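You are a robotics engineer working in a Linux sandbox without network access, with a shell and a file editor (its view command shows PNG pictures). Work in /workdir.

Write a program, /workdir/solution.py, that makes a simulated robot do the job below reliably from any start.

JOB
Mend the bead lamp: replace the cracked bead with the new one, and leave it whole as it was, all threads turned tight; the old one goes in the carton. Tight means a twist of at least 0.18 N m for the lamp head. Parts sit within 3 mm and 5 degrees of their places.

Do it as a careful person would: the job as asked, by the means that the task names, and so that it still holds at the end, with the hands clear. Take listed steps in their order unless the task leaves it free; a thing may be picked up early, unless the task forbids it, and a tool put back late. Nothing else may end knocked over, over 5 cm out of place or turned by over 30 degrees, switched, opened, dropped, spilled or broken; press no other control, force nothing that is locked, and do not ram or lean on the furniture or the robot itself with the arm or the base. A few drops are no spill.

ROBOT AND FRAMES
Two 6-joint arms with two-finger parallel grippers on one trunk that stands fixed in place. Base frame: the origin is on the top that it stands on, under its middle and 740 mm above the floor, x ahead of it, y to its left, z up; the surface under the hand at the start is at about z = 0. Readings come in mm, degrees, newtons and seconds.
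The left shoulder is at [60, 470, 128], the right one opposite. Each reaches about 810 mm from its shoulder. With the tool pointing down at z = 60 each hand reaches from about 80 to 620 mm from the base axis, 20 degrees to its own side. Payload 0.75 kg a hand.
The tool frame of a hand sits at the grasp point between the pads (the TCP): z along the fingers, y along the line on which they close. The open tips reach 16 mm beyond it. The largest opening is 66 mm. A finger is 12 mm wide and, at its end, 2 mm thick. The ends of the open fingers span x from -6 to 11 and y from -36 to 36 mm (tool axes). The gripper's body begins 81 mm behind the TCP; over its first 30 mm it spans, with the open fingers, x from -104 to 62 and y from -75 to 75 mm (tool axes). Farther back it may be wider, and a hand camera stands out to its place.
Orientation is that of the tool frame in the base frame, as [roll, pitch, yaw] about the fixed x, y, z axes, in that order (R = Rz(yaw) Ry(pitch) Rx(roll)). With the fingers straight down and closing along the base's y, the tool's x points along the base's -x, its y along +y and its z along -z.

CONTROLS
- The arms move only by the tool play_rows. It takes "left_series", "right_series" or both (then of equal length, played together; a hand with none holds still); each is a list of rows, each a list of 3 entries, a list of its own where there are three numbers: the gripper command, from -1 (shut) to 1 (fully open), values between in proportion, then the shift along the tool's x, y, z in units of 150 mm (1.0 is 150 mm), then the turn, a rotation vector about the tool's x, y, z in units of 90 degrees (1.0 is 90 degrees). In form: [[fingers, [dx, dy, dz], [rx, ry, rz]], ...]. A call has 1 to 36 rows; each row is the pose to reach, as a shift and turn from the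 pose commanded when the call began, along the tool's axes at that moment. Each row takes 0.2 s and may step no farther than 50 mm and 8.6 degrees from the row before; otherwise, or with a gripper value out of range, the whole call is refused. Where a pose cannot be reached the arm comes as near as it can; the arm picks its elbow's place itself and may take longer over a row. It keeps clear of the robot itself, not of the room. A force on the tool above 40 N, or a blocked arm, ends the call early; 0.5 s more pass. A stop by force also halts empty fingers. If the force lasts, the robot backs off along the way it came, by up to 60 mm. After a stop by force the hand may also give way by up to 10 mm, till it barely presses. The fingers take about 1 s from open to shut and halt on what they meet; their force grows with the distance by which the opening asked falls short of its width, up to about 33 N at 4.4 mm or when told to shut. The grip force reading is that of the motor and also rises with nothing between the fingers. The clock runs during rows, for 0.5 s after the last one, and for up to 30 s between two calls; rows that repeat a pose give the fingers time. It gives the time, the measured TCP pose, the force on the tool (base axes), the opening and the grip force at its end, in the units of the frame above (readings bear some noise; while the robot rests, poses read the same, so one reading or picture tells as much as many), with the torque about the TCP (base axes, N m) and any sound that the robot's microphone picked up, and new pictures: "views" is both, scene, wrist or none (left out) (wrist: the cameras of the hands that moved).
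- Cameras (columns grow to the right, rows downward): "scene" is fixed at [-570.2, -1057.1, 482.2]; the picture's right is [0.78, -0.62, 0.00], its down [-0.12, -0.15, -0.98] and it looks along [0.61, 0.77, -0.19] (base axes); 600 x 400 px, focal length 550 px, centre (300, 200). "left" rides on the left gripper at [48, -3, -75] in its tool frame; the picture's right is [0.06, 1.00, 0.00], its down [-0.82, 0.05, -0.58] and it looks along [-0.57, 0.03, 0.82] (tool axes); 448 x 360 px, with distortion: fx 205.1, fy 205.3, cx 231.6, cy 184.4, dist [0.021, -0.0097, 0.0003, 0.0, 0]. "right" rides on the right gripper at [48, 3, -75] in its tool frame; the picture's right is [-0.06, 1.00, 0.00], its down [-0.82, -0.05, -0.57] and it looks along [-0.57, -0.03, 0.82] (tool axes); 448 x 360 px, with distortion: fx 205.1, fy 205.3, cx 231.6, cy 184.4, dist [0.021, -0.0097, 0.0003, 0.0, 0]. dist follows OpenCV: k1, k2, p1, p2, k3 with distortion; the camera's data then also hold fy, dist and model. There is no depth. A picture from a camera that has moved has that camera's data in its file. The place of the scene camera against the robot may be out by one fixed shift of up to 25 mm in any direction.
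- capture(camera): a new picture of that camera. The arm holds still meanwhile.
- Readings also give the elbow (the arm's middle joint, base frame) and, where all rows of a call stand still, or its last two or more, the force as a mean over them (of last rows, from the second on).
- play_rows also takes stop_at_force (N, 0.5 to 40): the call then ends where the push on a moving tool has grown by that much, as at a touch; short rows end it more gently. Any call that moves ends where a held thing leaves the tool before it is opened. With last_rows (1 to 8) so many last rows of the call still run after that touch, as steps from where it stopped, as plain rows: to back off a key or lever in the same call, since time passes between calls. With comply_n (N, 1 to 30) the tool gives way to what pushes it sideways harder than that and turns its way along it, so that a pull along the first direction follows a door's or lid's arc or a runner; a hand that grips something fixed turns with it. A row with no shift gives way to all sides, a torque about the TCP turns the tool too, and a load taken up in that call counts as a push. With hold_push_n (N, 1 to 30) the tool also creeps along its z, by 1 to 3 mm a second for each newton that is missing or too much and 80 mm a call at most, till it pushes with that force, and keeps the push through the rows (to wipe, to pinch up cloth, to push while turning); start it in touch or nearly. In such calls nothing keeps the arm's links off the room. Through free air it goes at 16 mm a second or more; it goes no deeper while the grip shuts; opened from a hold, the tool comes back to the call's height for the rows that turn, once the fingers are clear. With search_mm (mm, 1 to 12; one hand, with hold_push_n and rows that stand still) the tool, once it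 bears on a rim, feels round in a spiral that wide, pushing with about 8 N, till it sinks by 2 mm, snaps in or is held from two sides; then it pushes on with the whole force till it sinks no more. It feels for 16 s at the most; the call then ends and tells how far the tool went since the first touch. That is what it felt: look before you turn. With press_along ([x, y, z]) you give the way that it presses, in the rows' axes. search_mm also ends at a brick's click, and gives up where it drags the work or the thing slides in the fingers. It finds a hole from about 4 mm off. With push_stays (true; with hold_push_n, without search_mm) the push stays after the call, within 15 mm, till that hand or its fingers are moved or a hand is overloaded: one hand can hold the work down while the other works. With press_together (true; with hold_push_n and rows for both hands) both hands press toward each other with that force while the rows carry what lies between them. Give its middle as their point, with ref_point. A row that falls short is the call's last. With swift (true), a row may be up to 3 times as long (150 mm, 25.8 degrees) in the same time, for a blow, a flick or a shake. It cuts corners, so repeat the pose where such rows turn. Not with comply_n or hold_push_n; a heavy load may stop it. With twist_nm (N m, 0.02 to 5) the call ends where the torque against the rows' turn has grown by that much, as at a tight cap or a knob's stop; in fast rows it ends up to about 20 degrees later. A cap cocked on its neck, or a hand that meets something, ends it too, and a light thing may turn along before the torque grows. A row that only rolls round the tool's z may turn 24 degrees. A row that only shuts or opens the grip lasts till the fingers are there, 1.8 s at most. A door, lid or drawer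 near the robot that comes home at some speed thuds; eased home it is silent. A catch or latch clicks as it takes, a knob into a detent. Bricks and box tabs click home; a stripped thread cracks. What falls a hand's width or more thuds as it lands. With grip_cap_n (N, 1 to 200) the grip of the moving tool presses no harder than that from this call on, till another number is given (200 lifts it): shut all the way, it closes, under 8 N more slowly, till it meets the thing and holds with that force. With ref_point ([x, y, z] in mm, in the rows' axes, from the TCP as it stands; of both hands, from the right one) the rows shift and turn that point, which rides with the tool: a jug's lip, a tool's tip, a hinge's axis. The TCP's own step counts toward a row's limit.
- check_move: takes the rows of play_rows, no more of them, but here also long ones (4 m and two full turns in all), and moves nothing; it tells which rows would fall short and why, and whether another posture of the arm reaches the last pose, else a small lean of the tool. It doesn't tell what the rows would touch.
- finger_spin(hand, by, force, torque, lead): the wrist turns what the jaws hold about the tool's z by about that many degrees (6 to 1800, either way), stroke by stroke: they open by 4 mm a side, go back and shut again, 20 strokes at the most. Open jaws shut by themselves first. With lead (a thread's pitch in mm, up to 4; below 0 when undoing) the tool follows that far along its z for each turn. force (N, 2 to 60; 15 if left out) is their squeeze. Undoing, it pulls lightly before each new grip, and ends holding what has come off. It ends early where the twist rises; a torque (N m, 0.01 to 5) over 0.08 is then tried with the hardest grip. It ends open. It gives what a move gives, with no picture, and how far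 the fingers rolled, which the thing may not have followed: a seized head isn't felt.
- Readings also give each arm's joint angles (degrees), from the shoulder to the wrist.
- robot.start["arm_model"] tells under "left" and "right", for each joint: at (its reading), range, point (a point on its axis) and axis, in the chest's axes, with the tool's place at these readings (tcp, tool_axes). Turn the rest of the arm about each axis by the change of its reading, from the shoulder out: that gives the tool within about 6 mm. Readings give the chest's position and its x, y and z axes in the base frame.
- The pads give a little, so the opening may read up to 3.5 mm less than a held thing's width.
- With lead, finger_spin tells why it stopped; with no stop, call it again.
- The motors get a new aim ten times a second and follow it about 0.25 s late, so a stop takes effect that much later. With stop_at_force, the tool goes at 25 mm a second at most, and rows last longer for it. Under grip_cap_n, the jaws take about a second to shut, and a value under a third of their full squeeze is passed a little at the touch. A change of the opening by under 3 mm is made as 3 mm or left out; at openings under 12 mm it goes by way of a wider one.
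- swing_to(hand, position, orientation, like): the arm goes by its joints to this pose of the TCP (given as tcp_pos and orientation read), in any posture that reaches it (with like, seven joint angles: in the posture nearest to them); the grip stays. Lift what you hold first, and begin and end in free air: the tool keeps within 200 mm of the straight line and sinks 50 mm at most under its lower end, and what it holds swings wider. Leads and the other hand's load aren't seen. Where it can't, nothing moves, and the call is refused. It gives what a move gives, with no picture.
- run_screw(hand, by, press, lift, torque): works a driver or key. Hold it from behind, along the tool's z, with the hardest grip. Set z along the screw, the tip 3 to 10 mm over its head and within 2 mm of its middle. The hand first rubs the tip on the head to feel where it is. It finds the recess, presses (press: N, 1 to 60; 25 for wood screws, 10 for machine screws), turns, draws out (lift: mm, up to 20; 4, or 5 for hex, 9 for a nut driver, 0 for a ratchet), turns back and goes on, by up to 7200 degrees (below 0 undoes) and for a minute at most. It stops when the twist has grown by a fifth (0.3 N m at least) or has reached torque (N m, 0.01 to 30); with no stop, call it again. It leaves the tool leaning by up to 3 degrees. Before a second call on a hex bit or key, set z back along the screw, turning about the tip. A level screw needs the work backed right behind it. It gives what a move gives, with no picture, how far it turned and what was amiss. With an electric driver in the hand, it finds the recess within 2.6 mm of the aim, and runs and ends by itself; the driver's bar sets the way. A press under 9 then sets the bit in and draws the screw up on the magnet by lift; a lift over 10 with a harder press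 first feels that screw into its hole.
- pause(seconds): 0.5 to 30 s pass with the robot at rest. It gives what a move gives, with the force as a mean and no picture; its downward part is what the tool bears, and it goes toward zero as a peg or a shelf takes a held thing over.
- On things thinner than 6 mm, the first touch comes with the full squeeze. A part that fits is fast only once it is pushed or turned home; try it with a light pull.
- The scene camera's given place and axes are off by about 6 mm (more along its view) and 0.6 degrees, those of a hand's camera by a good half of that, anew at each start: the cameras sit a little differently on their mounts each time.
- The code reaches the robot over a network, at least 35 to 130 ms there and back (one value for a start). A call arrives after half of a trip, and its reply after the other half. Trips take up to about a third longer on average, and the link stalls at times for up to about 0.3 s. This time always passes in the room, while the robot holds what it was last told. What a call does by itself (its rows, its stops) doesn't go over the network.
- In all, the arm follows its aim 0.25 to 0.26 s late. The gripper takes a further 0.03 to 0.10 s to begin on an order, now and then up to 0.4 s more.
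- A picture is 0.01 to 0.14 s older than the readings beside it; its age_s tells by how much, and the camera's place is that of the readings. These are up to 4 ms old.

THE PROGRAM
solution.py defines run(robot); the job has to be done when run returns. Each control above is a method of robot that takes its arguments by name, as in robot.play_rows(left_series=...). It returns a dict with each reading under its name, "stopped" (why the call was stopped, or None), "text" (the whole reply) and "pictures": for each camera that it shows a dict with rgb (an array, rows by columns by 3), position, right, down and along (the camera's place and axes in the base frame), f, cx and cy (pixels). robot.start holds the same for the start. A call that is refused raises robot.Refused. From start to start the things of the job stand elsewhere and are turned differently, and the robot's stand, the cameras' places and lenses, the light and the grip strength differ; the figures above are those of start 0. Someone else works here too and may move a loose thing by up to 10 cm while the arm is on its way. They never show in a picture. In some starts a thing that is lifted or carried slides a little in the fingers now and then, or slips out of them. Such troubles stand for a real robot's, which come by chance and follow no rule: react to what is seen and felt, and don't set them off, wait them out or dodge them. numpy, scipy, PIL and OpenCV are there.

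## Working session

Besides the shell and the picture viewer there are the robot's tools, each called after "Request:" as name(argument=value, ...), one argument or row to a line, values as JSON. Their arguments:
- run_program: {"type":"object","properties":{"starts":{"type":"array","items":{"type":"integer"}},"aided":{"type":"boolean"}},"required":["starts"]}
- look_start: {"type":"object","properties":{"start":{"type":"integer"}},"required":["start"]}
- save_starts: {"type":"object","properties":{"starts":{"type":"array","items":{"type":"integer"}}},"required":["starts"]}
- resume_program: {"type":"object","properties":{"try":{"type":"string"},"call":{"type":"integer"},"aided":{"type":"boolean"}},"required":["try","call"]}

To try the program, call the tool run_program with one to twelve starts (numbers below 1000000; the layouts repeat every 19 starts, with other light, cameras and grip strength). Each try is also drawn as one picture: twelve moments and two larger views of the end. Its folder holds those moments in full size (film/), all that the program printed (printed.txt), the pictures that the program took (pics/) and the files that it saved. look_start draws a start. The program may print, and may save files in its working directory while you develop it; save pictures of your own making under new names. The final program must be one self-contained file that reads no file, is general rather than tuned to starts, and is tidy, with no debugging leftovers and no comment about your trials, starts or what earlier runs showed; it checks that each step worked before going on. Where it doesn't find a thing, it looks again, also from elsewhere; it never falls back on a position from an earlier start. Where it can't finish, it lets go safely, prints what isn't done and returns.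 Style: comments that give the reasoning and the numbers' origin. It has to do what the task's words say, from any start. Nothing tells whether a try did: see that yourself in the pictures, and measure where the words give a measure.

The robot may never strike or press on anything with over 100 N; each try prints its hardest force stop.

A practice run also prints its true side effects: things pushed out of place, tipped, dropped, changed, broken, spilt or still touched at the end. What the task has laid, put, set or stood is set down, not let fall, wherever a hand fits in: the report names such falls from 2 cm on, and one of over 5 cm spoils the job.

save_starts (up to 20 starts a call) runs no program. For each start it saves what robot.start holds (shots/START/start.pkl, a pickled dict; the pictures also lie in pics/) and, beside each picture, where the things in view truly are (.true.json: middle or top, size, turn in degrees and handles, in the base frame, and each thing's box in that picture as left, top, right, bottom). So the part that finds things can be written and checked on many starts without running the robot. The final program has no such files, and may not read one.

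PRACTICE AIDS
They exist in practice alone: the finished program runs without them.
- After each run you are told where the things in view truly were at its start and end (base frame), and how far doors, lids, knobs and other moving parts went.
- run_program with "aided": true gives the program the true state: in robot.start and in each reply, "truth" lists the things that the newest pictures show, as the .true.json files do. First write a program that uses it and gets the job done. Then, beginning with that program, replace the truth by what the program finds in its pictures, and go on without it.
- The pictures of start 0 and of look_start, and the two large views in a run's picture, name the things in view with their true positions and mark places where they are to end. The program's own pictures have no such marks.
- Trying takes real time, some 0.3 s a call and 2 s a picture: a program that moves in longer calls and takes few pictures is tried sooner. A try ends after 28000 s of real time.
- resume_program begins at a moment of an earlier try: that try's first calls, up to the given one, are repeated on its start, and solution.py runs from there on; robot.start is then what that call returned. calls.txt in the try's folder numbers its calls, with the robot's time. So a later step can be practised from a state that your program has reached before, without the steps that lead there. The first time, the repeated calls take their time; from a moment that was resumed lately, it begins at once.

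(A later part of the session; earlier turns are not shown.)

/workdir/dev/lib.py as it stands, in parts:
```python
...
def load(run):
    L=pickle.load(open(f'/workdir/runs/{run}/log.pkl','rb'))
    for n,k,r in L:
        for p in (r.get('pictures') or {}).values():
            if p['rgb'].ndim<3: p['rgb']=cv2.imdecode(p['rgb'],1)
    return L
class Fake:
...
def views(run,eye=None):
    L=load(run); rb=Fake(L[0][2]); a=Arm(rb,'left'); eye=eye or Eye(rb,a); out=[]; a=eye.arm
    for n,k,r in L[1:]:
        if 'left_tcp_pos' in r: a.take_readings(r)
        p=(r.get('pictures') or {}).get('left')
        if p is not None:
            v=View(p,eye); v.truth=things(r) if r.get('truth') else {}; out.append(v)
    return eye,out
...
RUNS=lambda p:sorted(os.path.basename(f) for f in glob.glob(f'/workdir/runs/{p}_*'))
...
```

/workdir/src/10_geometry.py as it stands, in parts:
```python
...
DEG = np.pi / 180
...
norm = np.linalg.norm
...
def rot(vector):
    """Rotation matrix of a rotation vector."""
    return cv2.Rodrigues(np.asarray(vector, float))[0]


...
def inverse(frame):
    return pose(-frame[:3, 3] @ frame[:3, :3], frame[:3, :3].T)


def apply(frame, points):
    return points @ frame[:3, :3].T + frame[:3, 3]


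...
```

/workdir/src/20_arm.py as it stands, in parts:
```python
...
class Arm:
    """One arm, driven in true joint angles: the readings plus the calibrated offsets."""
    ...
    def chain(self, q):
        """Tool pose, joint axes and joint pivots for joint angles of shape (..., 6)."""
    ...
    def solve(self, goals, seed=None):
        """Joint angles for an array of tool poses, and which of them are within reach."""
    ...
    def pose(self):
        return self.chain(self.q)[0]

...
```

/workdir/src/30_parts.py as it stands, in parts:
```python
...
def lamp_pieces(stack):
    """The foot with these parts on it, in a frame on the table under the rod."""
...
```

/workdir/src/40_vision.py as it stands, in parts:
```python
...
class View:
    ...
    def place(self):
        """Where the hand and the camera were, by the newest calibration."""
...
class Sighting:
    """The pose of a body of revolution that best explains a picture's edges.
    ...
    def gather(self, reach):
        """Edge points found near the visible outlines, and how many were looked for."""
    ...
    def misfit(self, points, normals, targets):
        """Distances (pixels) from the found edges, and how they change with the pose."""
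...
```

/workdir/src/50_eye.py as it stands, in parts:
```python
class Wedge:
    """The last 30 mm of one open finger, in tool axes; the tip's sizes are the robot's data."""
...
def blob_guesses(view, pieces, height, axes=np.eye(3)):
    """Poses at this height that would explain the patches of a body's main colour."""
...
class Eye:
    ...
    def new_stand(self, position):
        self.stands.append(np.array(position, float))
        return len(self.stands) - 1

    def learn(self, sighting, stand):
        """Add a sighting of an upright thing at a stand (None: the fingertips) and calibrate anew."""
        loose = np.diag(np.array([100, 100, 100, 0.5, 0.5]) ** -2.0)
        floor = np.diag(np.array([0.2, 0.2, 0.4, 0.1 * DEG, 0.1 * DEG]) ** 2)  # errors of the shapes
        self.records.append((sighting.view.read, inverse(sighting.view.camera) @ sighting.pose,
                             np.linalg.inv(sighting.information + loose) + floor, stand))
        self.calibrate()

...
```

View /workdir/viz/m.png

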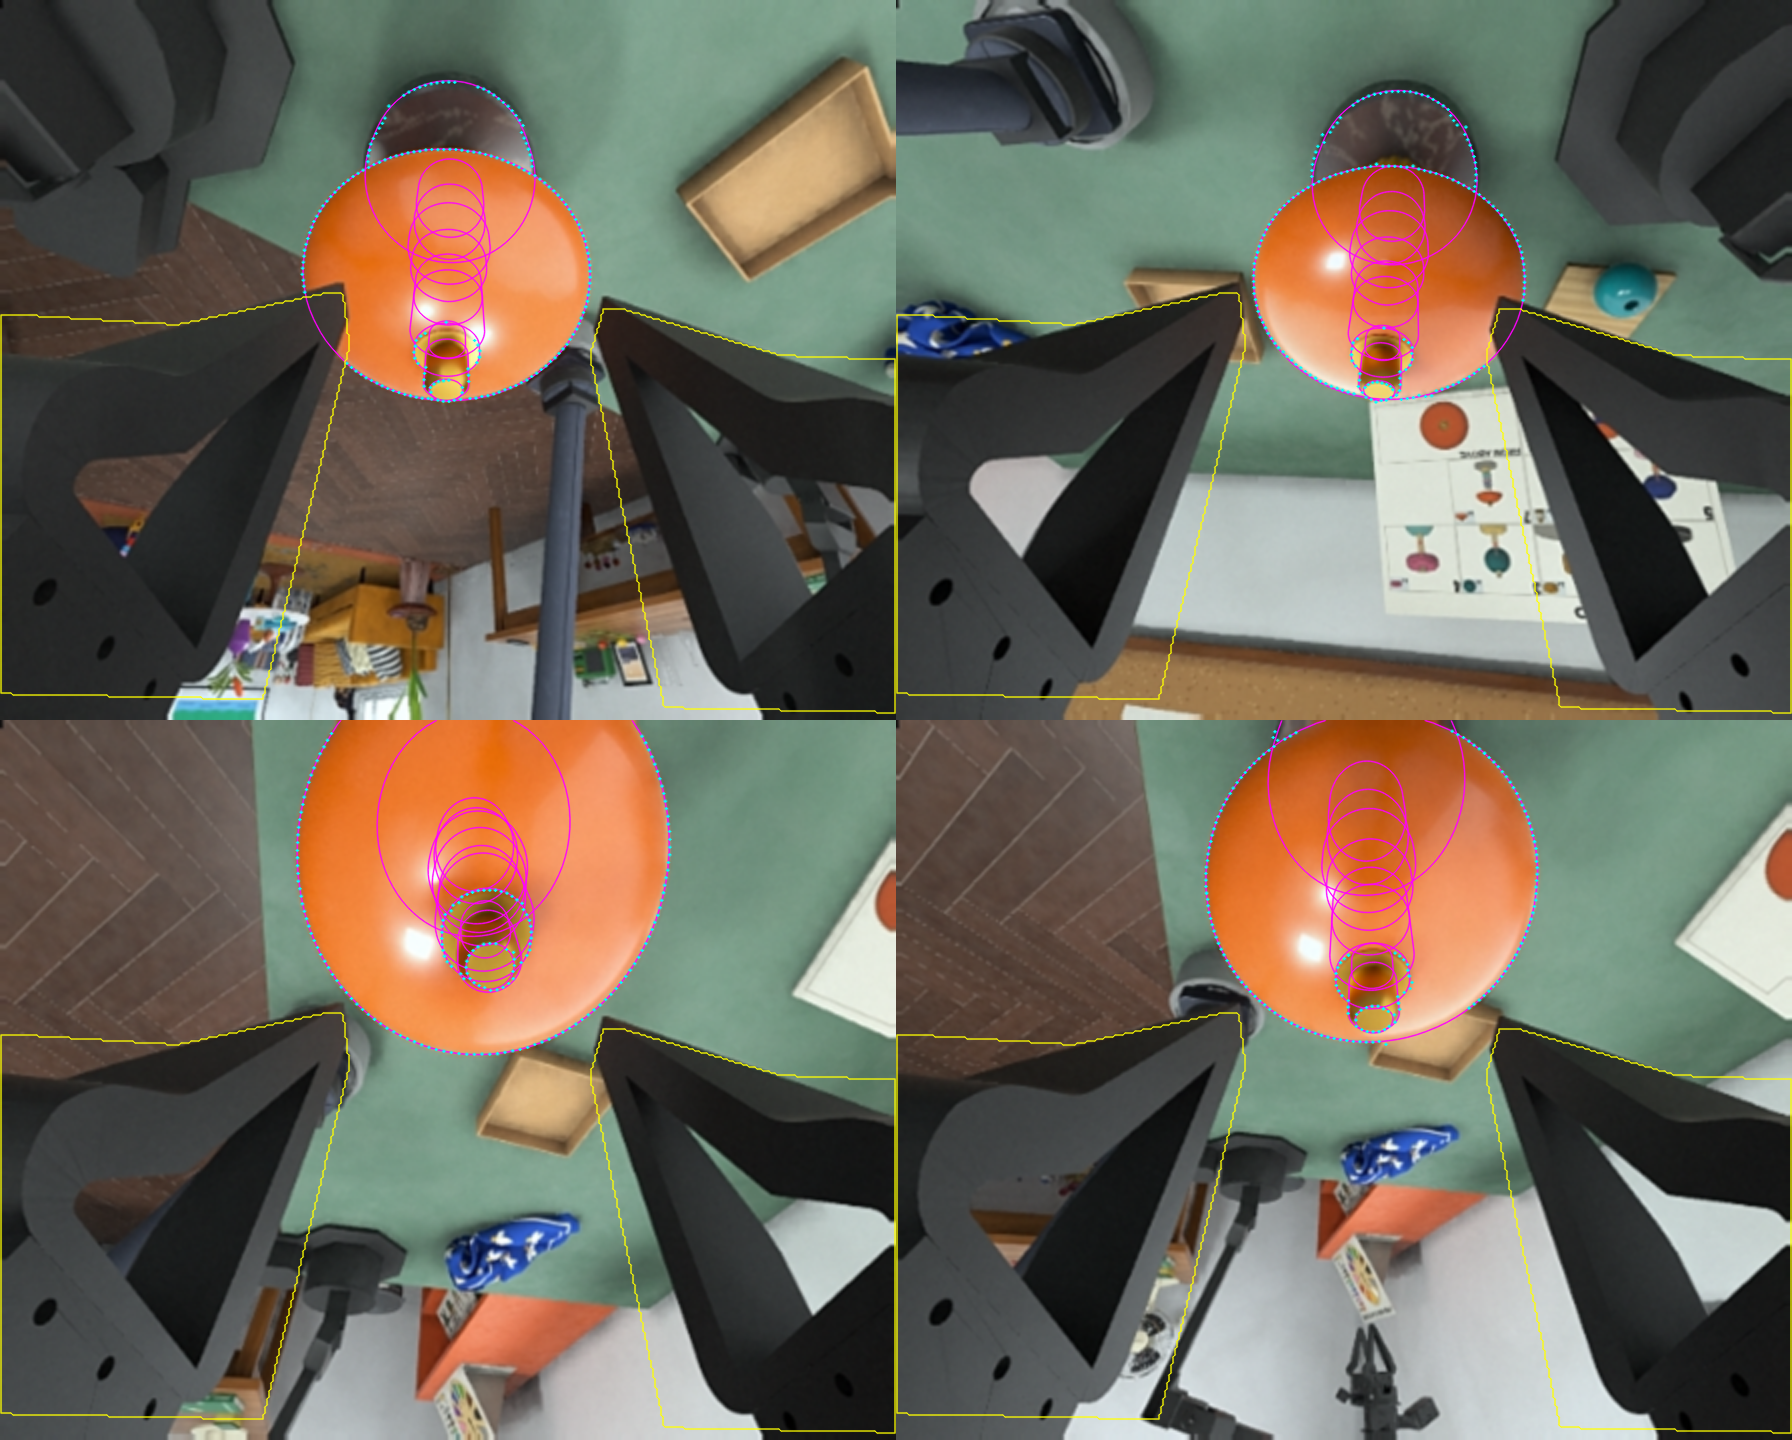

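```bash
cd /workdir && cat > /tmp/j1.py <<'E'
exec(open('/workdir/dev/lib.py').read())
P=lamp_pieces([OLD_BEAD,DISC,SPINDLE,HEAD,SHADE]); PB=lamp_pieces([OLD_BEAD,DISC,SPINDLE,HEAD])
def rec(S,dirn):
    pts,N,U,c=S.gather(2); r,J=S.misfit(pts,N,U); v=S.view
    f=np.sum((U-v.centre)*N,1); J=np.c_[J,f]; w=1/(1+(r/.5)**2)**2
    return dict(read=v.read,seen=inverse(v.camera)@S.pose,H=J.T@(J*w[:,None]),dirn=dirn)
def dirs(run):
    L=load(run); out=[]; d=np.zeros(6); q=np.array(L[0][2]['left_joint angles'])[Arm.JOINTS]
    for n,k,r in L[1:]:
        if 'left_joint angles' in r:
            q2=np.array(r['left_joint angles'])[Arm.JOINTS]; d=np.where(np.abs(q2-q)>1.0,np.sign(q2-q),np.where(np.abs(q2-q)>.3,0,d)); q=q2
        if (r.get('pictures') or {}).get('left') is not None: out.append(d)
    return out
D={}
for run in RUNS('008'):
    eye,V=views(run); dd=dirs(run); c=V[4].truth['lamp foot']['centre'][:2]; st=None; R=[]
    for i in (4,3,5,6,7,8,9,10,2):
        v=V[i]; v.place()
        if v.width<60: continue
        best=max((Sighting(v,P,g,(15,15,4*DEG)) for g in blob_guesses(v,P,0)),key=lambda s:s.match,default=None)
        if best is None or best.match<.75: continue
        if st is None: st=eye.new_stand([*best.pose[:2,3],0])
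        R.append(dict(rec(best,dd[i]),kind='shade',i=i)); eye.learn(best,st)
    for i in (-3,3):
        v=V[i]; v.place(); v.fingers[:]=0
        S=Sighting(v,[Wedge(s,66) for s in (1,-1)],v.tool,(5,8,.3*DEG))
        if S.match>.55: R.append(dict(rec(S,dd[i]),kind='tips',i=i)); break
    D[run]=dict(R=R,c=c,mount=eye.stated_mount,start=eye.robot.start,e=eye.errors.copy())
    if run=='008_start0': e0=eye.errors.copy()
eye,V=views('004_start0'); dd=dirs('004_start0'); eye.arm.offsets=e0[:6]; eye.mount=eye.stated_mount@pose(e0[6:9],rot(e0[9:]))
c=D['008_start0']['c']
for i,v in enumerate(V):
    v.place(); S=Sighting(v,PB,pose([*c,0]),(10,10,3*DEG)); print(i,round(S.match,2),v.width,v.read/DEG)
    if S.match>.7: D['008_start0']['R'].append(dict(rec(S,dd[i]),kind='bare',i=100+i))
pickle.dump(D,open('/tmp/D.pkl','wb'))
E
python3 /tmp/j1.py
```

```text
Traceback (most recent call last):
  File "/tmp/j1.py", line 30, in <module>
    eye,V=views('004_start0'); dd=dirs('004_start0'); eye.arm.offsets=e0[:6]; eye.mount=eye.stated_mount@pose(e0[6:9],rot(e0[9:]))
          ~~~~~^^^^^^^^^^^^^^
  File "<string>", line 21, in views
  File "/workdir/src/50_eye.py", line 50, in __init__
    picture = robot.start["pictures"][arm.side]
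              ~~~~~~~~~~~~~~~~~~~~~~~^^^^^^^^^^
KeyError: 'left'
```

```bash
cd /workdir && python3 - <<'E'
import re
s=open('/tmp/j1.py').read()
s=s.replace("eye,V=views('004_start0');","rb=Fake(D['008_start0']['start']); eye,V=views('004_start0',Eye(rb,Arm(rb,'left')));")
open('/tmp/j1.py','w').write(s)
E
python3 /tmp/j1.py
```

```text
0 0.89 66.0 [ 67.69 -16.44  99.12  -0.    97.49   0.26]
1 0.9 66.0 [ 74.63 -14.99  97.21  -0.07  96.99  51.68]
2 0.91 66.0 [76.41 -6.57 89.62 -0.07 96.89 99.05]
3 0.92 66.0 [ 73.48  -0.04  81.98   0.16  98.02 140.57]
4 0.9 66.0 [ 70.43   2.3   79.18  -0.16  98.36 162.67]
5 0.93 66.0 [75.99 -4.61 88.61  0.1  97.52 99.15]
6 0.88 66.0 [ 67.38 -17.12  99.87   0.3   96.82  -0.22]
7 0.87 66.0 [ 60.34 -14.72  96.93   0.2   97.01 -52.27]
8 0.79 66.0 [ 58.72  -6.44  89.4   -0.13  97.03 -99.13]
9 0.84 66.0 [  61.28   -0.29   82.24    0.05   97.82 -140.65]
10 0.83 66.0 [ 59.54  -7.38  82.28  -0.08 106.73 -69.02]
11 0.92 66.0 [ 67.89 -14.27  84.96  -0.52 108.59   0.36]
12 0.92 66.0 [ 67.78 -30.86 114.01  -0.01  96.52   0.24]
13 0.86 66.0 [ 67.61 -30.07 132.31   0.08  76.8   -0.04]
14 0.76 66.0 [ 67.51 -27.14 143.63  -0.07  53.46   0.3 ]
15 0.81 66.0 [ 67.41 -37.96 133.6   -0.01  61.53  -0.1 ]
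16 0.96 66.0 [ 67.45  -4.19  84.45  -0.01 113.1   -0.1 ]
17 0.74 66.0 [ 53.42 -13.78 100.03  19.49  99.72 -11.68]
18 0.88 66.0 [ 82.33 -15.99 100.67 -19.76  98.88  12.23]
19 0.91 66.0 [ 67.86 -15.92  99.83  -0.4   97.85   0.36]
20 0.89 66.0 [  44.7    -3.35   84.73    1.     97.35 -122.5 ]
21 0.78 66.0 [  45.     -0.01  108.31    0.06   71.02 -122.57]
22 0.85 66.0 [ 45.56  -0.98  78.17  -0.25 103.45 -22.43]
23 0.96 66.0 [ 54.82 -31.41 104.95   0.05 106.52  34.99]
24 0.91 66.0 [  9.71 -34.82 125.93   0.3   88.37  -0.44]
25 1.0 66.0 [ 10.48 -30.31 139.1    0.01  71.46   0.52]
26 0.0 66.0 [-35.22 -11.5   90.    -0.02 101.87  -5.47]
27 0.0 66.0 [-67.44 -15.59 102.72  -0.1   94.13   0.3 ]
28 0.87 66.0 [  1.41 -20.19  91.01  -1.3  108.87   1.36]
29 0.73 66.0 [ 66.44  26.26  38.74  -0.36 115.35  -3.17]
30 0.0 66.0 [ 67.16  38.54  16.1   -0.27 125.63  -3.14]
31 0.94 66.0 [67.76 -5.48 87.87 -0.09 99.05 -0.2 ]
```

```bash
cd /workdir && cat > /tmp/j2.py <<'E'
exec(open('/workdir/dev/lib.py').read())
from scipy.optimize import least_squares
from scipy.sparse import lil_matrix
D=pickle.load(open('/tmp/D.pkl','rb')); names=list(D); arms={n:Arm(Fake(D[n]['start']),'left') for n in names}
def torque(a,q):
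    T,ax,pv=a.chain(q)
    # lumped: hand 0.7 kg at tool (-15,0,-110); wrist .5 kg at pivot4; forearm .6 at mid; upper .8 at mid
    pts=[(0.7,apply(T,np.array([-15,0,-110.])),5),(0.4,pv[4],3),(0.6,(pv[2]+pv[4])/2,2),(0.8,(pv[1]+pv[2])/2,1)]
    t=np.zeros(6)
    for m,p,last in pts:
        for k in range(last+1): t[k]+=np.cross(p-pv[k],[0,0,-9.81*m])@ax[k]/1000
    return t
for n in names:
    for r in D[n]['R']: r['t']=torque(arms[n],r['read'])
SH=['c2','c3','c4','c5','b1','b2','b3','b4','b5','b6','g4','g5','tx','ty','tz','zs','zb']
def run(free,verbose=False,sig_j=.15,focal=.01):
    def res(x,ret=False):
        sh=dict.fromkeys(SH,0.); sh.update(zip(free,x)); out=[x[:len(free)]/10]; chis=[]
        for k,n in enumerate(names):
            p=x[len(free)+15*k:][:15]; a=arms[n]; mount=D[n]['mount']@pose(p[6:9],rot(p[9:12]*DEG))
            out.append(p/np.r_[2,2,2,3,3,3,4,4,10,.4,.4,.4,.3,.3,focal*100])
            R=D[n]['R']; t=np.array([r['t'] for r in R]); d=np.array([r['dirn'] for r in R])
            dq=p[:6]+t*[0,sh['c2'],sh['c3'],sh['c4'],sh['c5'],0]+d*[sh['b%d'%i] for i in range(1,7)]+np.tanh(t/.05)*[0,0,0,sh['g4'],sh['g5'],0]
            T,ax,pv=a.chain(np.array([r['read'] for r in R])+dq*DEG)
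            for r,Ti,axi,pvi in zip(R,T,ax,pv):
                body=Ti@pose([sh['tx'],sh['ty'],sh['tz']]) if r['kind']=='tips' else pose([D[n]['c'][0]+p[12],D[n]['c'][1]+p[13],sh['zs'] if r['kind']=='shade' else sh['zb']])
                B=Ti@mount@r['seen']; e=inverse(B)@body; m=np.array([*e[:3,3],-e[1,2],e[0,2],p[14]/100])
                if 'W' not in r or r['sj']!=sig_j:
                    H=r['H']+np.diag([1e-4,1e-4,1e-4,4,4,0]); C=np.linalg.inv(H[:5,:5]); r['k']=C@H[:5,5]
                    J=np.c_[np.cross(axi,B[:3,3]-pvi)@B[:3,:3],(axi@B[:3,:3])[:,:2]].T*sig_j*DEG*(r['kind']!='tips')
                    r['W']=np.linalg.cholesky(np.linalg.inv(C+np.diag(np.array([.2,.2,.4,.1*DEG,.1*DEG])**2)+J@J.T)).T; r['sj']=sig_j
                mm=m[:5]+r['k']*m[5]; z=r['W']@mm; chis.append((n,r['kind'],r['i'],z@z,mm/[1,1,1,DEG,DEG])); out.append(z/(1+z@z/20)**.25)
        return chis if ret else np.concatenate(out)
    x=np.r_[np.zeros(len(free)),np.concatenate([np.r_[D[n]['e'][:6]/DEG,D[n]['e'][6:9],0,0,0,0,0,0] for n in names])]
    m=len(res(x)); Sp=lil_matrix((m,len(x))); Sp[:,:len(free)]=1; row=len(free)
    for k,n in enumerate(names):
        L=15+5*len(D[n]['R']); Sp[row:row+L,len(free)+15*k:len(free)+15*k+15]=1; row+=L
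    from scipy.optimize._numdiff import approx_derivative
    for it in range(6):
        r=res(x); J=approx_derivative(res,x,method='2-point',abs_step=1e-4,sparsity=Sp).toarray(); x=x-np.linalg.solve(J.T@J,J.T@r)
    r=res(x); sd=np.sqrt(np.diag(np.linalg.inv(J.T@J)))
    print('cost %.0f of %d'%(r@r,len(r)-len(x)),' '.join('%s=%.2f(%.2f)'%t for t in zip(free,x,sd)))
    if verbose:
        X=x[len(free):].reshape(-1,15); print(X); print('mean',X.mean(0)); print('sd  ',X.std(0))
        ch=res(x,True)
        for i in sorted({(c[1],c[2]) for c in ch}):
            cc=[c for c in ch if (c[1],c[2])==i]; print(i,len(cc),'chi %.1f'%np.median([c[3] for c in cc]),np.median([c[4] for c in cc],0))
    return x
if __name__=='__main__':
    t=['tx','ty','tz']
    run(t); run(t+['c4']); run(t+['g4']); run(t+['b4']); run(t+['c2','c3','c4','c5']); run(t+['c2','c3','c4','c5','g4','g5']); run(t+['c2','c3','c4','c5','g4','g5','zs','zb']); run(SH,True)
E
time python3 /tmp/j2.py
```

```text
cost 809 of 655 tx=1.60(0.17) ty=0.07(0.16) tz=2.78(0.56)
cost 746 of 655 tx=1.23(0.17) ty=0.09(0.16) tz=3.19(0.57) c4=1.92(0.22)
cost 785 of 655 tx=1.29(0.18) ty=0.07(0.16) tz=2.87(0.56) g4=0.20(0.04)
cost 782 of 655 tx=1.53(0.17) ty=0.03(0.16) tz=3.03(0.56) b4=-0.18(0.03)
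cost 714 of 655 tx=0.67(0.20) ty=0.09(0.16) tz=4.64(0.61) c2=-0.01(0.02) c3=0.01(0.11) c4=2.90(0.27) c5=1.33(0.22)
cost 712 of 655 tx=0.79(0.22) ty=0.10(0.16) tz=4.59(0.61) c2=-0.01(0.02) c3=0.01(0.11) c4=3.41(0.40) c5=1.21(0.38) g4=-0.12(0.08) g5=0.00(0.07)
cost 614 of 655 tx=0.60(0.22) ty=0.09(0.15) tz=11.62(0.90) c2=0.09(0.02) c3=0.21(0.11) c4=5.21(0.43) c5=3.16(0.41) g4=-0.18(0.07) g5=-0.07(0.07) zs=-13.00(1.23) zb=-13.25(1.24)
cost 598 of 655 c2=0.06(0.02) c3=0.21(0.11) c4=5.05(0.49) c5=3.23(0.41) b1=-0.04(0.03) b2=0.03(0.03) b3=-0.07(0.03) b4=-0.04(0.04) b5=-0.09(0.03) b6=-0.01(0.10) g4=-0.18(0.08) g5=-0.15(0.07) tx=0.75(0.23) ty=0.16(0.16) tz=11.37(0.92) zs=-12.61(1.27) zb=-12.79(1.28)
[[-0.67 -0.64  0.04  1.88 -0.74 -2.41 -0.71 -1.34 12.57  0.17  0.06  0.1   0.16 -0.4  -0.62]
 [-0.45 -0.69  0.18  1.47 -0.6   2.83 -0.35 -7.46 21.34  0.22 -0.04 -0.08 -0.01  0.03 -1.41]
 [-0.57 -0.47 -0.33  0.68  1.15 -1.35  2.35 -6.54 10.65  0.14 -0.13 -0.08 -0.    0.    0.12]
 [ 0.16 -0.35 -0.37 -0.01 -0.59  4.03  2.15 -6.81 15.73 -0.05  0.   -0.1  -0.02  0.07 -1.56]
 [-1.05 -1.21  0.42  3.32 -1.23 -0.76 -1.9  -2.95 10.56 -0.03  0.14  0.13  0.09 -0.15 -2.33]
 [-0.78 -0.64 -0.    1.62  0.06 -2.77  0.44 -4.9  13.69  0.18 -0.05  0.02 -0.01  0.04 -1.43]
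 [-0.75 -0.49 -0.44  1.22  0.06  0.52  0.12 -3.13  8.47  0.1  -0.42 -0.31 -0.07  0.1  -0.71]
 [ 1.74 -0.61 -0.53 -3.31 -1.19  1.75  2.64 -4.85  9.4  -0.29  0.33  0.18 -0.08  0.19  0.51]
 [ 2.16 -0.76  0.22 -0.77 -2.85  0.86 -2.57 -3.22  5.41  0.02  0.03  0.03  0.    0.06 -1.86]
 [ 0.91 -0.32 -0.39 -1.39 -0.98 -0.38 -2.78 -6.84  7.25 -0.08 -0.26 -0.15 -0.03  0.1  -0.19]
 [-1.77 -1.54  0.68  5.27 -1.01  1.93 -1.31 -1.97 10.72 -0.03 -0.11 -0.11  0.05 -0.13 -0.31]
 [ 0.94 -0.08 -0.34 -1.96 -0.76  1.01  0.18 -1.45  7.91  0.3   0.43  0.28 -0.03  0.14 -0.58]]
mean [-0.01 -0.65 -0.07  0.67 -0.72  0.44 -0.15 -4.29 11.14  0.05 -0.   -0.01  0.01  0.01 -0.86]
sd   [1.15 0.38 0.37 2.25 0.91 1.97 1.76 2.14 4.11 0.16 0.22 0.16 0.06 0.15 0.82]
('bare', 100) 1 chi 0.3 [ 0.02 -0.3  -0.29  0.06 -0.01]
('bare', 101) 1 chi 0.6 [ 0.27 -0.11 -0.18  0.1   0.  ]
('bare', 102) 1 chi 0.9 [ 0.74 -1.25  0.27 -0.13 -0.13]
('bare', 103) 1 chi 0.4 [ 0.43 -0.13  0.22 -0.04 -0.13]
('bare', 104) 1 chi 0.8 [ 0.6  -0.75  0.51 -0.12 -0.18]
('bare', 105) 1 chi 0.6 [ 0.52 -0.17 -0.28  0.03 -0.12]
('bare', 106) 1 chi 0.1 [ 0.01  0.44 -0.36  0.08  0.03]
('bare', 107) 1 chi 4.9 [-0.19 -0.98  2.14 -0.51  0.19]
('bare', 108) 1 chi 6.1 [-0.15 -0.23  2.19 -0.07  0.39]
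('bare', 109) 1 chi 0.9 [-0.08 -1.07  0.73 -0.16  0.11]
('bare', 110) 1 chi 1.4 [-0.63  0.2  -0.72 -0.07 -0.01]
('bare', 111) 1 chi 3.4 [-0.81  1.71 -2.54  0.27  0.06]
('bare', 112) 1 chi 1.6 [-0.47  0.31 -0.69  0.32  0.17]
('bare', 113) 1 chi 3.2 [-0.12  0.68 -0.37  0.48  0.15]
('bare', 114) 1 chi 7.6 [-0.25  0.81  0.22 -0.46 -0.1 ]
('bare', 115) 1 chi 12.5 [ 0.08 -0.25  2.66 -0.64 -0.32]
('bare', 116) 1 chi 1.6 [-0.12 -0.54 -0.56  0.15  0.01]
('bare', 117) 1 chi 59.9 [-5.93 -0.52  1.46 -0.09  1.53]
('bare', 118) 1 chi 27.7 [ 4.43  0.86  0.33  0.23 -1.04]
('bare', 119) 1 chi 0.4 [ 0.17 -0.23  0.03  0.07  0.  ]
('bare', 120) 1 chi 6.6 [ 0.5  -2.48  0.27 -0.58 -0.3 ]
('bare', 121) 1 chi 7.3 [ 2.2  -0.62 -0.12 -0.23  0.27]
('bare', 122) 1 chi 7.3 [ 0.33  0.39  1.07 -0.27 -0.34]
('bare', 123) 1 chi 3.1 [-1.44  1.98 -2.36  0.61  0.33]
('bare', 124) 1 chi 11.5 [0.35 4.63 5.07 0.14 0.65]
('bare', 125) 1 chi 1.0 [ 0.66  0.91 -0.14 -0.19  0.13]
('bare', 128) 1 chi 0.3 [ 0.03  0.64  0.   -0.24  0.76]
('bare', 129) 1 chi 3.9 [-2.49 -2.52 -2.17  0.55  0.28]
('bare', 131) 1 chi 2.1 [ 0.19  0.16 -0.7  -0.08 -0.09]
('shade', 2) 5 chi 10.0 [ 1.9   0.06 -1.39 -0.16 -0.43]
('shade', 3) 12 chi 4.3 [-0.89 -0.33 -0.42 -0.07  0.04]
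('shade', 4) 12 chi 1.7 [ 0.05 -0.36 -0.18 -0.26  0.01]
('shade', 5) 12 chi 0.8 [-0.44  0.06 -0.27  0.06  0.06]
('shade', 6) 9 chi 1.4 [-0.08  0.38 -0.81  0.1   0.16]
('shade', 7) 12 chi 7.6 [-0.03  0.94  0.55  0.41 -0.18]
('shade', 8) 8 chi 7.8 [-0.    0.29  1.34  0.12  0.31]
('shade', 9) 12 chi 0.8 [-0.38  0.77 -0.32  0.16  0.04]
('shade', 10) 8 chi 2.0 [ 0.13 -0.79 -0.2  -0.23 -0.04]
('tips', -3) 12 chi 0.7 [ 0.03 -0.   -0.    0.06  0.16]
real	0m6.289s
user	0m11.336s
sys	0m0.064s
```

```bash
cd /workdir && python3 - <<'E'
s=open('/tmp/j1.py').read()
s=s.replace("def rec(S,dirn):","""NAMES='domeR domeZ domeH domeF flR flZ knR capR capZ footR footZ drumR headR headZ px k1'.split()
def cols(pts,J,U,N,v,kind):
    r=norm(pts[:,:2],axis=1)+1e-9; z=pts[:,2]; dr=np.sum(J[:,:2]*pts[:,:2],1)/r; dz=J[:,2]
    sh=kind=='shade'; dome=sh&(z>171)&(r>18); fl=sh&(z>210)&(r<18)&(r>15); kn=sh&(z>210)&(r<15)&(z<243); cap=sh&(z>=243)
    foot=(z<31)&(r>60); drum=(z>=29)&(z<61)&(r<30); head=(z>157)&(not sh)
    ph=np.arcsin(np.clip((z-172)/44,0,1)); flat=(U-v.centre)/v.focal
    C=np.c_[dome*dr*r/82,dome*dz,dome*dz*(z-172)/44,dome*np.sin(2*ph)*(dr*np.cos(ph)+dz*np.sin(ph)),fl*dr,fl*dz,kn*dr,cap*dr,cap*dz,foot*dr,foot*dz*(z>10),drum*dr,head*dr,head*dz,np.ones(len(r)),np.sum((U-v.centre)*N,1)*np.sum(flat**2,1)/100]
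    if kind=='tips': C[:,:-2]=0
    return C
def rec(S,dirn,kind):""")
s=s.replace("J=np.c_[J,f];","J=np.c_[J,f,cols(pts,J,U,N,v,kind)];").replace("H=J.T@(J*w[:,None]),","H=J.T@(J*w[:,None]),g=J.T@(w*r),")
s=s.replace("rec(best,dd[i])","rec(best,dd[i],'shade')").replace("rec(S,dd[i]),kind='tips'","rec(S,dd[i],'tips'),kind='tips'").replace("rec(S,dd[i]),kind='bare'","rec(S,dd[i],'bare'),kind='bare'").replace("print(i,round(S.match,2),v.width,v.read/DEG)","")
open('/tmp/j1.py','w').write(s)
s=open('/tmp/j2.py').read()
s=s.replace("SH=[","NAMES='domeR domeZ domeH domeF flR flZ knR capR capZ footR footZ drumR headR headZ px k1'.split()\nSH=NAMES+[")
s=s.replace("H=r['H']+np.diag([1e-4,1e-4,1e-4,4,4,0]); C=np.linalg.inv(H[:5,:5]); r['k']=C@H[:5,5]",
 "H=r['H'].copy(); H[:5,:5]+=np.diag([1e-4,1e-4,1e-4,4,4]); C=np.linalg.inv(H[:5,:5]); r['k']=C@H[:5,5:]; Hs=H[5:,5:]-H[5:,:5]@r['k']; gs=r['g'][5:]-r['k'].T@r['g'][:5]; w_,V_=np.linalg.eigh(Hs); w_=np.maximum(w_,1e-6); r['A']=np.sqrt(w_)[:,None]*V_.T; r['b']=(V_.T@gs)/np.sqrt(w_)*(w_>1e-3)")
s=s.replace("mm=m[:5]+r['k']*m[5];","ex=np.r_[m[5],[sh[i] for i in NAMES]]; mm=m[:5]+r['k']@ex; z2=(r['A']@ex+r['b'])*.7; out.append(z2/(1+z2@z2/40)**.25);")
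s=s.replace("L=15+5*len","L=15+22*len")
s=s[:s.index("    t=['tx'")]+"""    t=['tx','ty','tz']; c=['c2','c3','c4','c5']; n=[k for k in NAMES if k not in('domeR','footR','domeZ')]
    run(t); run(t+n); run(t+NAMES); run(t+n+c); run(t+n+c+['zs','zb']); run(t+NAMES+c,True)
"""
open('/tmp/j2.py','w').write(s)
E
python3 /tmp/j1.py; time python3 /tmp/j2.py
```

```text
cost 939 of 2882 tx=1.87(0.17) ty=0.06(0.16) tz=2.57(0.56)
cost 863 of 2882 tx=1.98(0.18) ty=0.04(0.16) tz=1.95(0.58) domeH=0.86(0.49) domeF=0.46(0.21) flR=-0.16(0.05) flZ=0.67(0.25) knR=-0.06(0.09) capR=-0.07(0.05) capZ=0.01(0.19) footZ=-0.47(0.34) drumR=0.35(0.14) headR=-0.11(0.05) headZ=-0.41(0.20) px=0.06(0.05) k1=-0.32(0.12)
cost 719 of 2882 tx=3.17(0.20) ty=-0.03(0.15) tz=-0.38(0.61) domeR=0.96(0.12) domeZ=-0.99(0.34) domeH=2.59(0.51) domeF=-0.06(0.23) flR=0.10(0.06) flZ=-0.25(0.39) knR=0.04(0.10) capR=0.08(0.06) capZ=-0.65(0.36) footR=-0.37(0.13) footZ=0.29(0.39) drumR=0.21(0.16) headR=-0.04(0.06) headZ=-0.30(0.24) px=0.03(0.05) k1=-0.23(0.12)
cost 777 of 2882 tx=1.02(0.21) ty=0.08(0.16) tz=3.63(0.64) domeH=0.43(0.50) domeF=0.40(0.21) flR=-0.16(0.05) flZ=0.70(0.25) knR=-0.06(0.09) capR=-0.08(0.05) capZ=0.12(0.19) footZ=-0.84(0.35) drumR=0.39(0.15) headR=-0.13(0.05) headZ=-0.36(0.20) px=0.06(0.05) k1=-0.16(0.12) c2=-0.00(0.02) c3=0.03(0.11) c4=2.78(0.27) c5=1.11(0.23)
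cost 689 of 2882 tx=0.48(0.21) ty=0.10(0.15) tz=10.96(0.97) domeH=-0.51(0.51) domeF=0.50(0.22) flR=-0.13(0.05) flZ=0.69(0.25) knR=-0.03(0.09) capR=-0.05(0.05) capZ=0.19(0.19) footZ=-1.19(0.35) drumR=0.45(0.15) headR=-0.12(0.05) headZ=-0.21(0.22) px=0.02(0.05) k1=0.11(0.13) c2=0.09(0.02) c3=0.21(0.11) c4=4.63(0.32) c5=2.98(0.29) zs=-13.06(1.28) zb=-12.72(1.32)
cost 644 of 2882 tx=2.38(0.23) ty=0.01(0.15) tz=0.87(0.66) domeR=0.99(0.12) domeZ=-1.17(0.34) domeH=2.24(0.52) domeF=-0.08(0.23) flR=0.09(0.06) flZ=-0.34(0.39) knR=0.03(0.10) capR=0.07(0.06) capZ=-0.67(0.36) footR=-0.25(0.13) footZ=-0.24(0.39) drumR=0.29(0.16) headR=-0.06(0.06) headZ=-0.20(0.24) px=0.04(0.05) k1=-0.09(0.13) c2=0.03(0.02) c3=0.03(0.11) c4=2.38(0.27) c5=0.93(0.23)
[[-0.6  -0.41 -0.05  1.87 -0.02 -2.3  -0.78  3.85  2.02  0.31  0.05  0.1   0.13 -0.31  0.67]
 [-0.42 -0.35 -0.08  1.47  0.15  2.92 -0.38 -2.92 11.63  0.15 -0.03 -0.08 -0.   -0.   -1.06]
 [-0.62 -0.47  0.2   0.76  1.34 -0.96  2.21 -1.97  1.54  0.03 -0.11 -0.07 -0.05  0.15 -0.38]
 [ 0.16 -0.01 -0.62 -0.02  0.2   4.02  2.12 -2.29  6.08 -0.13  0.01 -0.09 -0.01  0.05 -1.32]
 [-0.88 -0.8  -0.02  3.31 -0.3  -0.78 -2.01  1.76 -0.    0.    0.17  0.16  0.12 -0.2  -1.22]
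 [-0.79 -0.28 -0.22  1.65  0.83 -2.44  0.37 -0.39  4.3   0.1  -0.04  0.02  0.01 -0.06 -1.42]
 [-0.75 -0.1  -0.75  1.25  0.91  0.61  0.09  1.41 -1.18  0.03 -0.43 -0.32 -0.    0.   -0.53]
 [ 1.61 -0.23 -0.72 -3.35 -0.47  1.81  2.67 -0.42  0.27 -0.42  0.3   0.15 -0.04  0.11  0.19]
 [ 2.18 -0.31 -0.21 -0.83 -2.04  0.83 -2.64  1.33 -4.45 -0.03  0.04  0.04  0.01  0.03 -1.44]
 [ 0.87  0.04 -0.65 -1.41 -0.24 -0.52 -2.85 -2.36 -2.08 -0.17 -0.23 -0.13 -0.02  0.09 -0.24]
 [-1.64 -1.26  0.56  5.3  -0.33  2.19 -1.45  2.56  1.08 -0.11 -0.07 -0.09  0.04 -0.1  -0.15]
 [ 0.91  0.36 -0.72 -1.99  0.06  0.94  0.14  3.05 -1.58  0.19  0.42  0.27 -0.04  0.18 -0.65]]
mean [ 0.   -0.32 -0.27  0.67  0.01  0.53 -0.21  0.3   1.47 -0.    0.01 -0.    0.01 -0.01 -0.63]
sd   [1.1  0.4  0.4  2.27 0.82 1.92 1.78 2.23 4.09 0.18 0.21 0.15 0.06 0.14 0.65]
('bare', 100) 1 chi 0.7 [-0.01 -0.08 -0.24  0.14  0.  ]
('bare', 101) 1 chi 1.3 [ 0.45  0.38 -1.08  0.2   0.09]
('bare', 102) 1 chi 0.8 [ 0.58 -0.38 -0.69 -0.08  0.01]
('bare', 103) 1 chi 1.4 [ 0.47 -0.22 -0.7  -0.13 -0.11]
('bare', 104) 1 chi 1.5 [ 0.55 -0.32 -0.36 -0.15 -0.19]
('bare', 105) 1 chi 0.7 [ 0.61 -0.22 -0.28 -0.12 -0.03]
('bare', 106) 1 chi 0.3 [ 0.   -0.11 -0.22  0.08  0.02]
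('bare', 107) 1 chi 1.9 [-0.49 -0.89  1.08 -0.34  0.13]
('bare', 108) 1 chi 2.4 [-0.54  0.3   1.13  0.06  0.27]
('bare', 109) 1 chi 0.7 [-0.37 -0.64 -0.27 -0.14  0.03]
('bare', 110) 1 chi 1.6 [-0.15 -0.81 -0.94 -0.09 -0.15]
('bare', 111) 1 chi 1.3 [ 0.29  0.01 -1.49  0.19  0.01]
('bare', 112) 1 chi 1.5 [-0.35  0.38 -0.2   0.27  0.13]
('bare', 113) 1 chi 1.2 [-0.09  1.1  -0.55  0.3   0.04]
('bare', 114) 1 chi 9.1 [-0.12  1.25  0.17 -0.43 -0.12]
('bare', 115) 1 chi 1.2 [ 0.45 -0.09  0.83 -0.18 -0.18]
('bare', 116) 1 chi 0.8 [-0.39  0.41 -1.04  0.1   0.01]
('bare', 117) 1 chi 31.9 [-5.53 -0.03  1.18  0.23  1.07]
('bare', 118) 1 chi 8.3 [ 3.72  1.02 -0.28  0.2  -0.49]
('bare', 119) 1 chi 0.5 [ 0.07  0.59 -0.37  0.19  0.  ]
('bare', 120) 1 chi 4.8 [ 0.16 -1.91 -0.02 -0.45 -0.27]
('bare', 121) 1 chi 8.1 [ 0.08  0.12  0.04 -0.33  0.57]
('bare', 122) 1 chi 3.7 [ 0.01 -0.36 -0.81 -0.11 -0.23]
('bare', 123) 1 chi 2.1 [ 0.04 -0.09 -1.31  0.35  0.26]
('bare', 124) 1 chi 4.9 [-0.1   2.2   3.   -0.39  0.13]
('bare', 125) 1 chi 0.8 [-0.33 -0.34 -1.37 -0.42 -0.3 ]
('bare', 128) 1 chi 0.6 [ 0.75 -0.14 -0.48 -0.53  1.17]
('bare', 129) 1 chi 4.8 [-1.5  -3.5  -2.08  0.17  0.2 ]
('bare', 131) 1 chi 1.9 [ 0.27  0.23 -1.2   0.02 -0.06]
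('shade', 2) 5 chi 11.0 [ 2.56 -0.22 -0.85 -0.53 -0.26]
('shade', 3) 12 chi 8.4 [-0.49 -1.22  0.13 -0.14 -0.13]
('shade', 4) 12 chi 1.2 [-0.3   0.17 -0.38 -0.08  0.05]
('shade', 5) 12 chi 0.6 [ 0.15  0.34 -0.21  0.11 -0.01]
('shade', 6) 9 chi 2.0 [-0.64  0.03 -0.41  0.05  0.29]
('shade', 7) 12 chi 6.9 [ 0.62  0.65  0.86  0.3  -0.21]
('shade', 8) 8 chi 5.6 [-0.24  0.34  1.08  0.17  0.28]
('shade', 9) 12 chi 1.2 [-0.24  0.58  0.14  0.15  0.01]
('shade', 10) 8 chi 2.3 [-0.08 -0.02 -0.04 -0.15  0.  ]
('tips', -3) 12 chi 0.9 [ 0.03  0.02 -0.01  0.06  0.25]
real	0m9.182s
user	0m12.988s
sys	0m0.148s
```

```bash
cd /workdir && cat > /tmp/j3.py <<'E'
import sys; sys.argv=['x']
src=open('/tmp/j2.py').read(); src=src[:src.index("if __name__")]
exec(src)
t=['tx','ty','tz']; c=['c2','c3','c4','c5']
for f in (1e-5,.005,.01,.02): print(f); run(t+NAMES+c,focal=f)
x=run(t+NAMES+c,focal=.03); X=x[len(t+NAMES+c):].reshape(-1,15); print(X[:,[8,14]].T)
for n in names:
    p=D[n]['start']['pictures']['left']; print(p['f'],p['fy'],p['cx'],p['cy'],end=' | ')
E
python3 /tmp/j3.py | cut -c1-420
```

```text
1e-05
cost 679 of 2882 tx=2.29(0.23) ty=0.02(0.15) tz=1.31(0.65) domeR=0.97(0.12) domeZ=-1.38(0.34) domeH=2.10(0.51) domeF=-0.11(0.23) flR=0.09(0.06) flZ=-0.40(0.39) knR=0.03(0.10) capR=0.07(0.06) capZ=-0.68(0.36) footR=-0.26(0.13) footZ=0.13(0.37) drumR=0.32(0.16) headR=-0.07(0.06) headZ=-0.34(0.23) px=0.04(0.05) k1=0.05(0.11) c2=0.03(0.02) c3=0.02(0.11) c4=2.77(0.26) c5=1.22(0.22)
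0.005
cost 659 of 2882 tx=2.35(0.23) ty=0.01(0.15) tz=1.05(0.66) domeR=0.98(0.12) domeZ=-1.26(0.34) domeH=2.16(0.52) domeF=-0.09(0.23) flR=0.10(0.06) flZ=-0.35(0.39) knR=0.04(0.10) capR=0.08(0.06) capZ=-0.65(0.36) footR=-0.28(0.13) footZ=-0.15(0.39) drumR=0.30(0.16) headR=-0.06(0.06) headZ=-0.22(0.24) px=0.03(0.05) k1=0.02(0.12) c2=0.03(0.02) c3=0.03(0.11) c4=2.57(0.26) c5=1.07(0.22)
0.01
cost 644 of 2882 tx=2.38(0.23) ty=0.01(0.15) tz=0.87(0.66) domeR=0.99(0.12) domeZ=-1.17(0.34) domeH=2.24(0.52) domeF=-0.08(0.23) flR=0.09(0.06) flZ=-0.34(0.39) knR=0.03(0.10) capR=0.07(0.06) capZ=-0.67(0.36) footR=-0.25(0.13) footZ=-0.24(0.39) drumR=0.29(0.16) headR=-0.06(0.06) headZ=-0.20(0.24) px=0.04(0.05) k1=-0.09(0.13) c2=0.03(0.02) c3=0.03(0.11) c4=2.38(0.27) c5=0.93(0.23)
0.02
cost 634 of 2882 tx=2.40(0.23) ty=0.01(0.15) tz=0.72(0.66) domeR=1.00(0.12) domeZ=-1.10(0.34) domeH=2.33(0.52) domeF=-0.07(0.23) flR=0.08(0.06) flZ=-0.35(0.39) knR=0.01(0.10) capR=0.05(0.06) capZ=-0.69(0.36) footR=-0.20(0.13) footZ=-0.27(0.39) drumR=0.28(0.16) headR=-0.07(0.06) headZ=-0.20(0.24) px=0.07(0.05) k1=-0.20(0.13) c2=0.03(0.02) c3=0.04(0.11) c4=2.21(0.27) c5=0.80(0.23)
cost 631 of 2882 tx=2.41(0.24) ty=0.01(0.15) tz=0.67(0.66) domeR=1.00(0.12) domeZ=-1.08(0.34) domeH=2.36(0.52) domeF=-0.07(0.23) flR=0.07(0.06) flZ=-0.35(0.39) knR=0.00(0.10) capR=0.04(0.06) capZ=-0.70(0.36) footR=-0.18(0.13) footZ=-0.27(0.39) drumR=0.28(0.16) headR=-0.08(0.06) headZ=-0.21(0.24) px=0.08(0.05) k1=-0.24(0.14) c2=0.03(0.02) c3=0.04(0.11) c4=2.15(0.27) c5=0.76(0.23)
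[[ 2.12 12.12  1.81  6.64  0.66  4.85 -0.82  0.46 -3.68 -1.69  1.35 -1.13]
 [ 0.43 -1.74 -0.77 -2.03 -1.99 -2.11 -1.03 -0.12 -2.28 -0.74 -0.54 -1.2 ]]
205.1 205.3 231.6 184.4 | 205.1 205.3 231.6 184.4 | 205.1 205.3 231.6 184.4 | 205.1 205.3 231.6 184.4 | 205.1 205.3 231.6 184.4 | 205.1 205.3 231.6 184.4 | 205.1 205.3 231.6 184.4 | 205.1 205.3 231.6 184.4 | 205.1 205.3 231.6 184.4 | 205.1 205.3 231.6 184.4 | 205.1 205.3 231.6 184.4 | 205.1 205.3 231.6 184.4 | 
```

```bash
cd /workdir && python3 - <<'E'
exec(open('/workdir/dev/lib.py').read())
import json
L=load('006_start0')
prev=None
for i,(n,k,r) in enumerate(L):
    if n=='play_rows':
        o={a:b for a,b in k.items() if 'series' not in a}
        print(i,len(k['left_series']),o,np.round(k['left_series'][-1][0],2),np.array(k['left_series'][-1][1])*150,np.array(k['left_series'][-1][2])*90,'t',r['clock'],r['left_tcp_pos'],r['left_wrist_force'],r['left_wrist_torque'][2],r['left_width'],(r['stopped'] or '')[:40])
        if 'hold_push_n' in o and prev is None: prev=r['text']
print(prev[:900])
for s in range(19):
    f=glob.glob(f'shots/{s}/**/*scene*.true.json',recursive=True)[0]; T=json.load(open(f)); T=T['things'] if isinstance(T,dict) else T; T={t['name']:t for t in T}
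    g=lambda n:(T[n].get('centre') or T[n].get('top'))[:2]+[T[n].get('turn',T[n].get('yaw'))] if n in T else None
    print(s,g('lamp foot'),g('bead'),g('carton'),g('leaflet'))
print(T['leaflet'])
E
```

```text
Traceback (most recent call last):
  File "<stdin>", line 10, in <module>
TypeError: 'NoneType' object is not subscriptable
```

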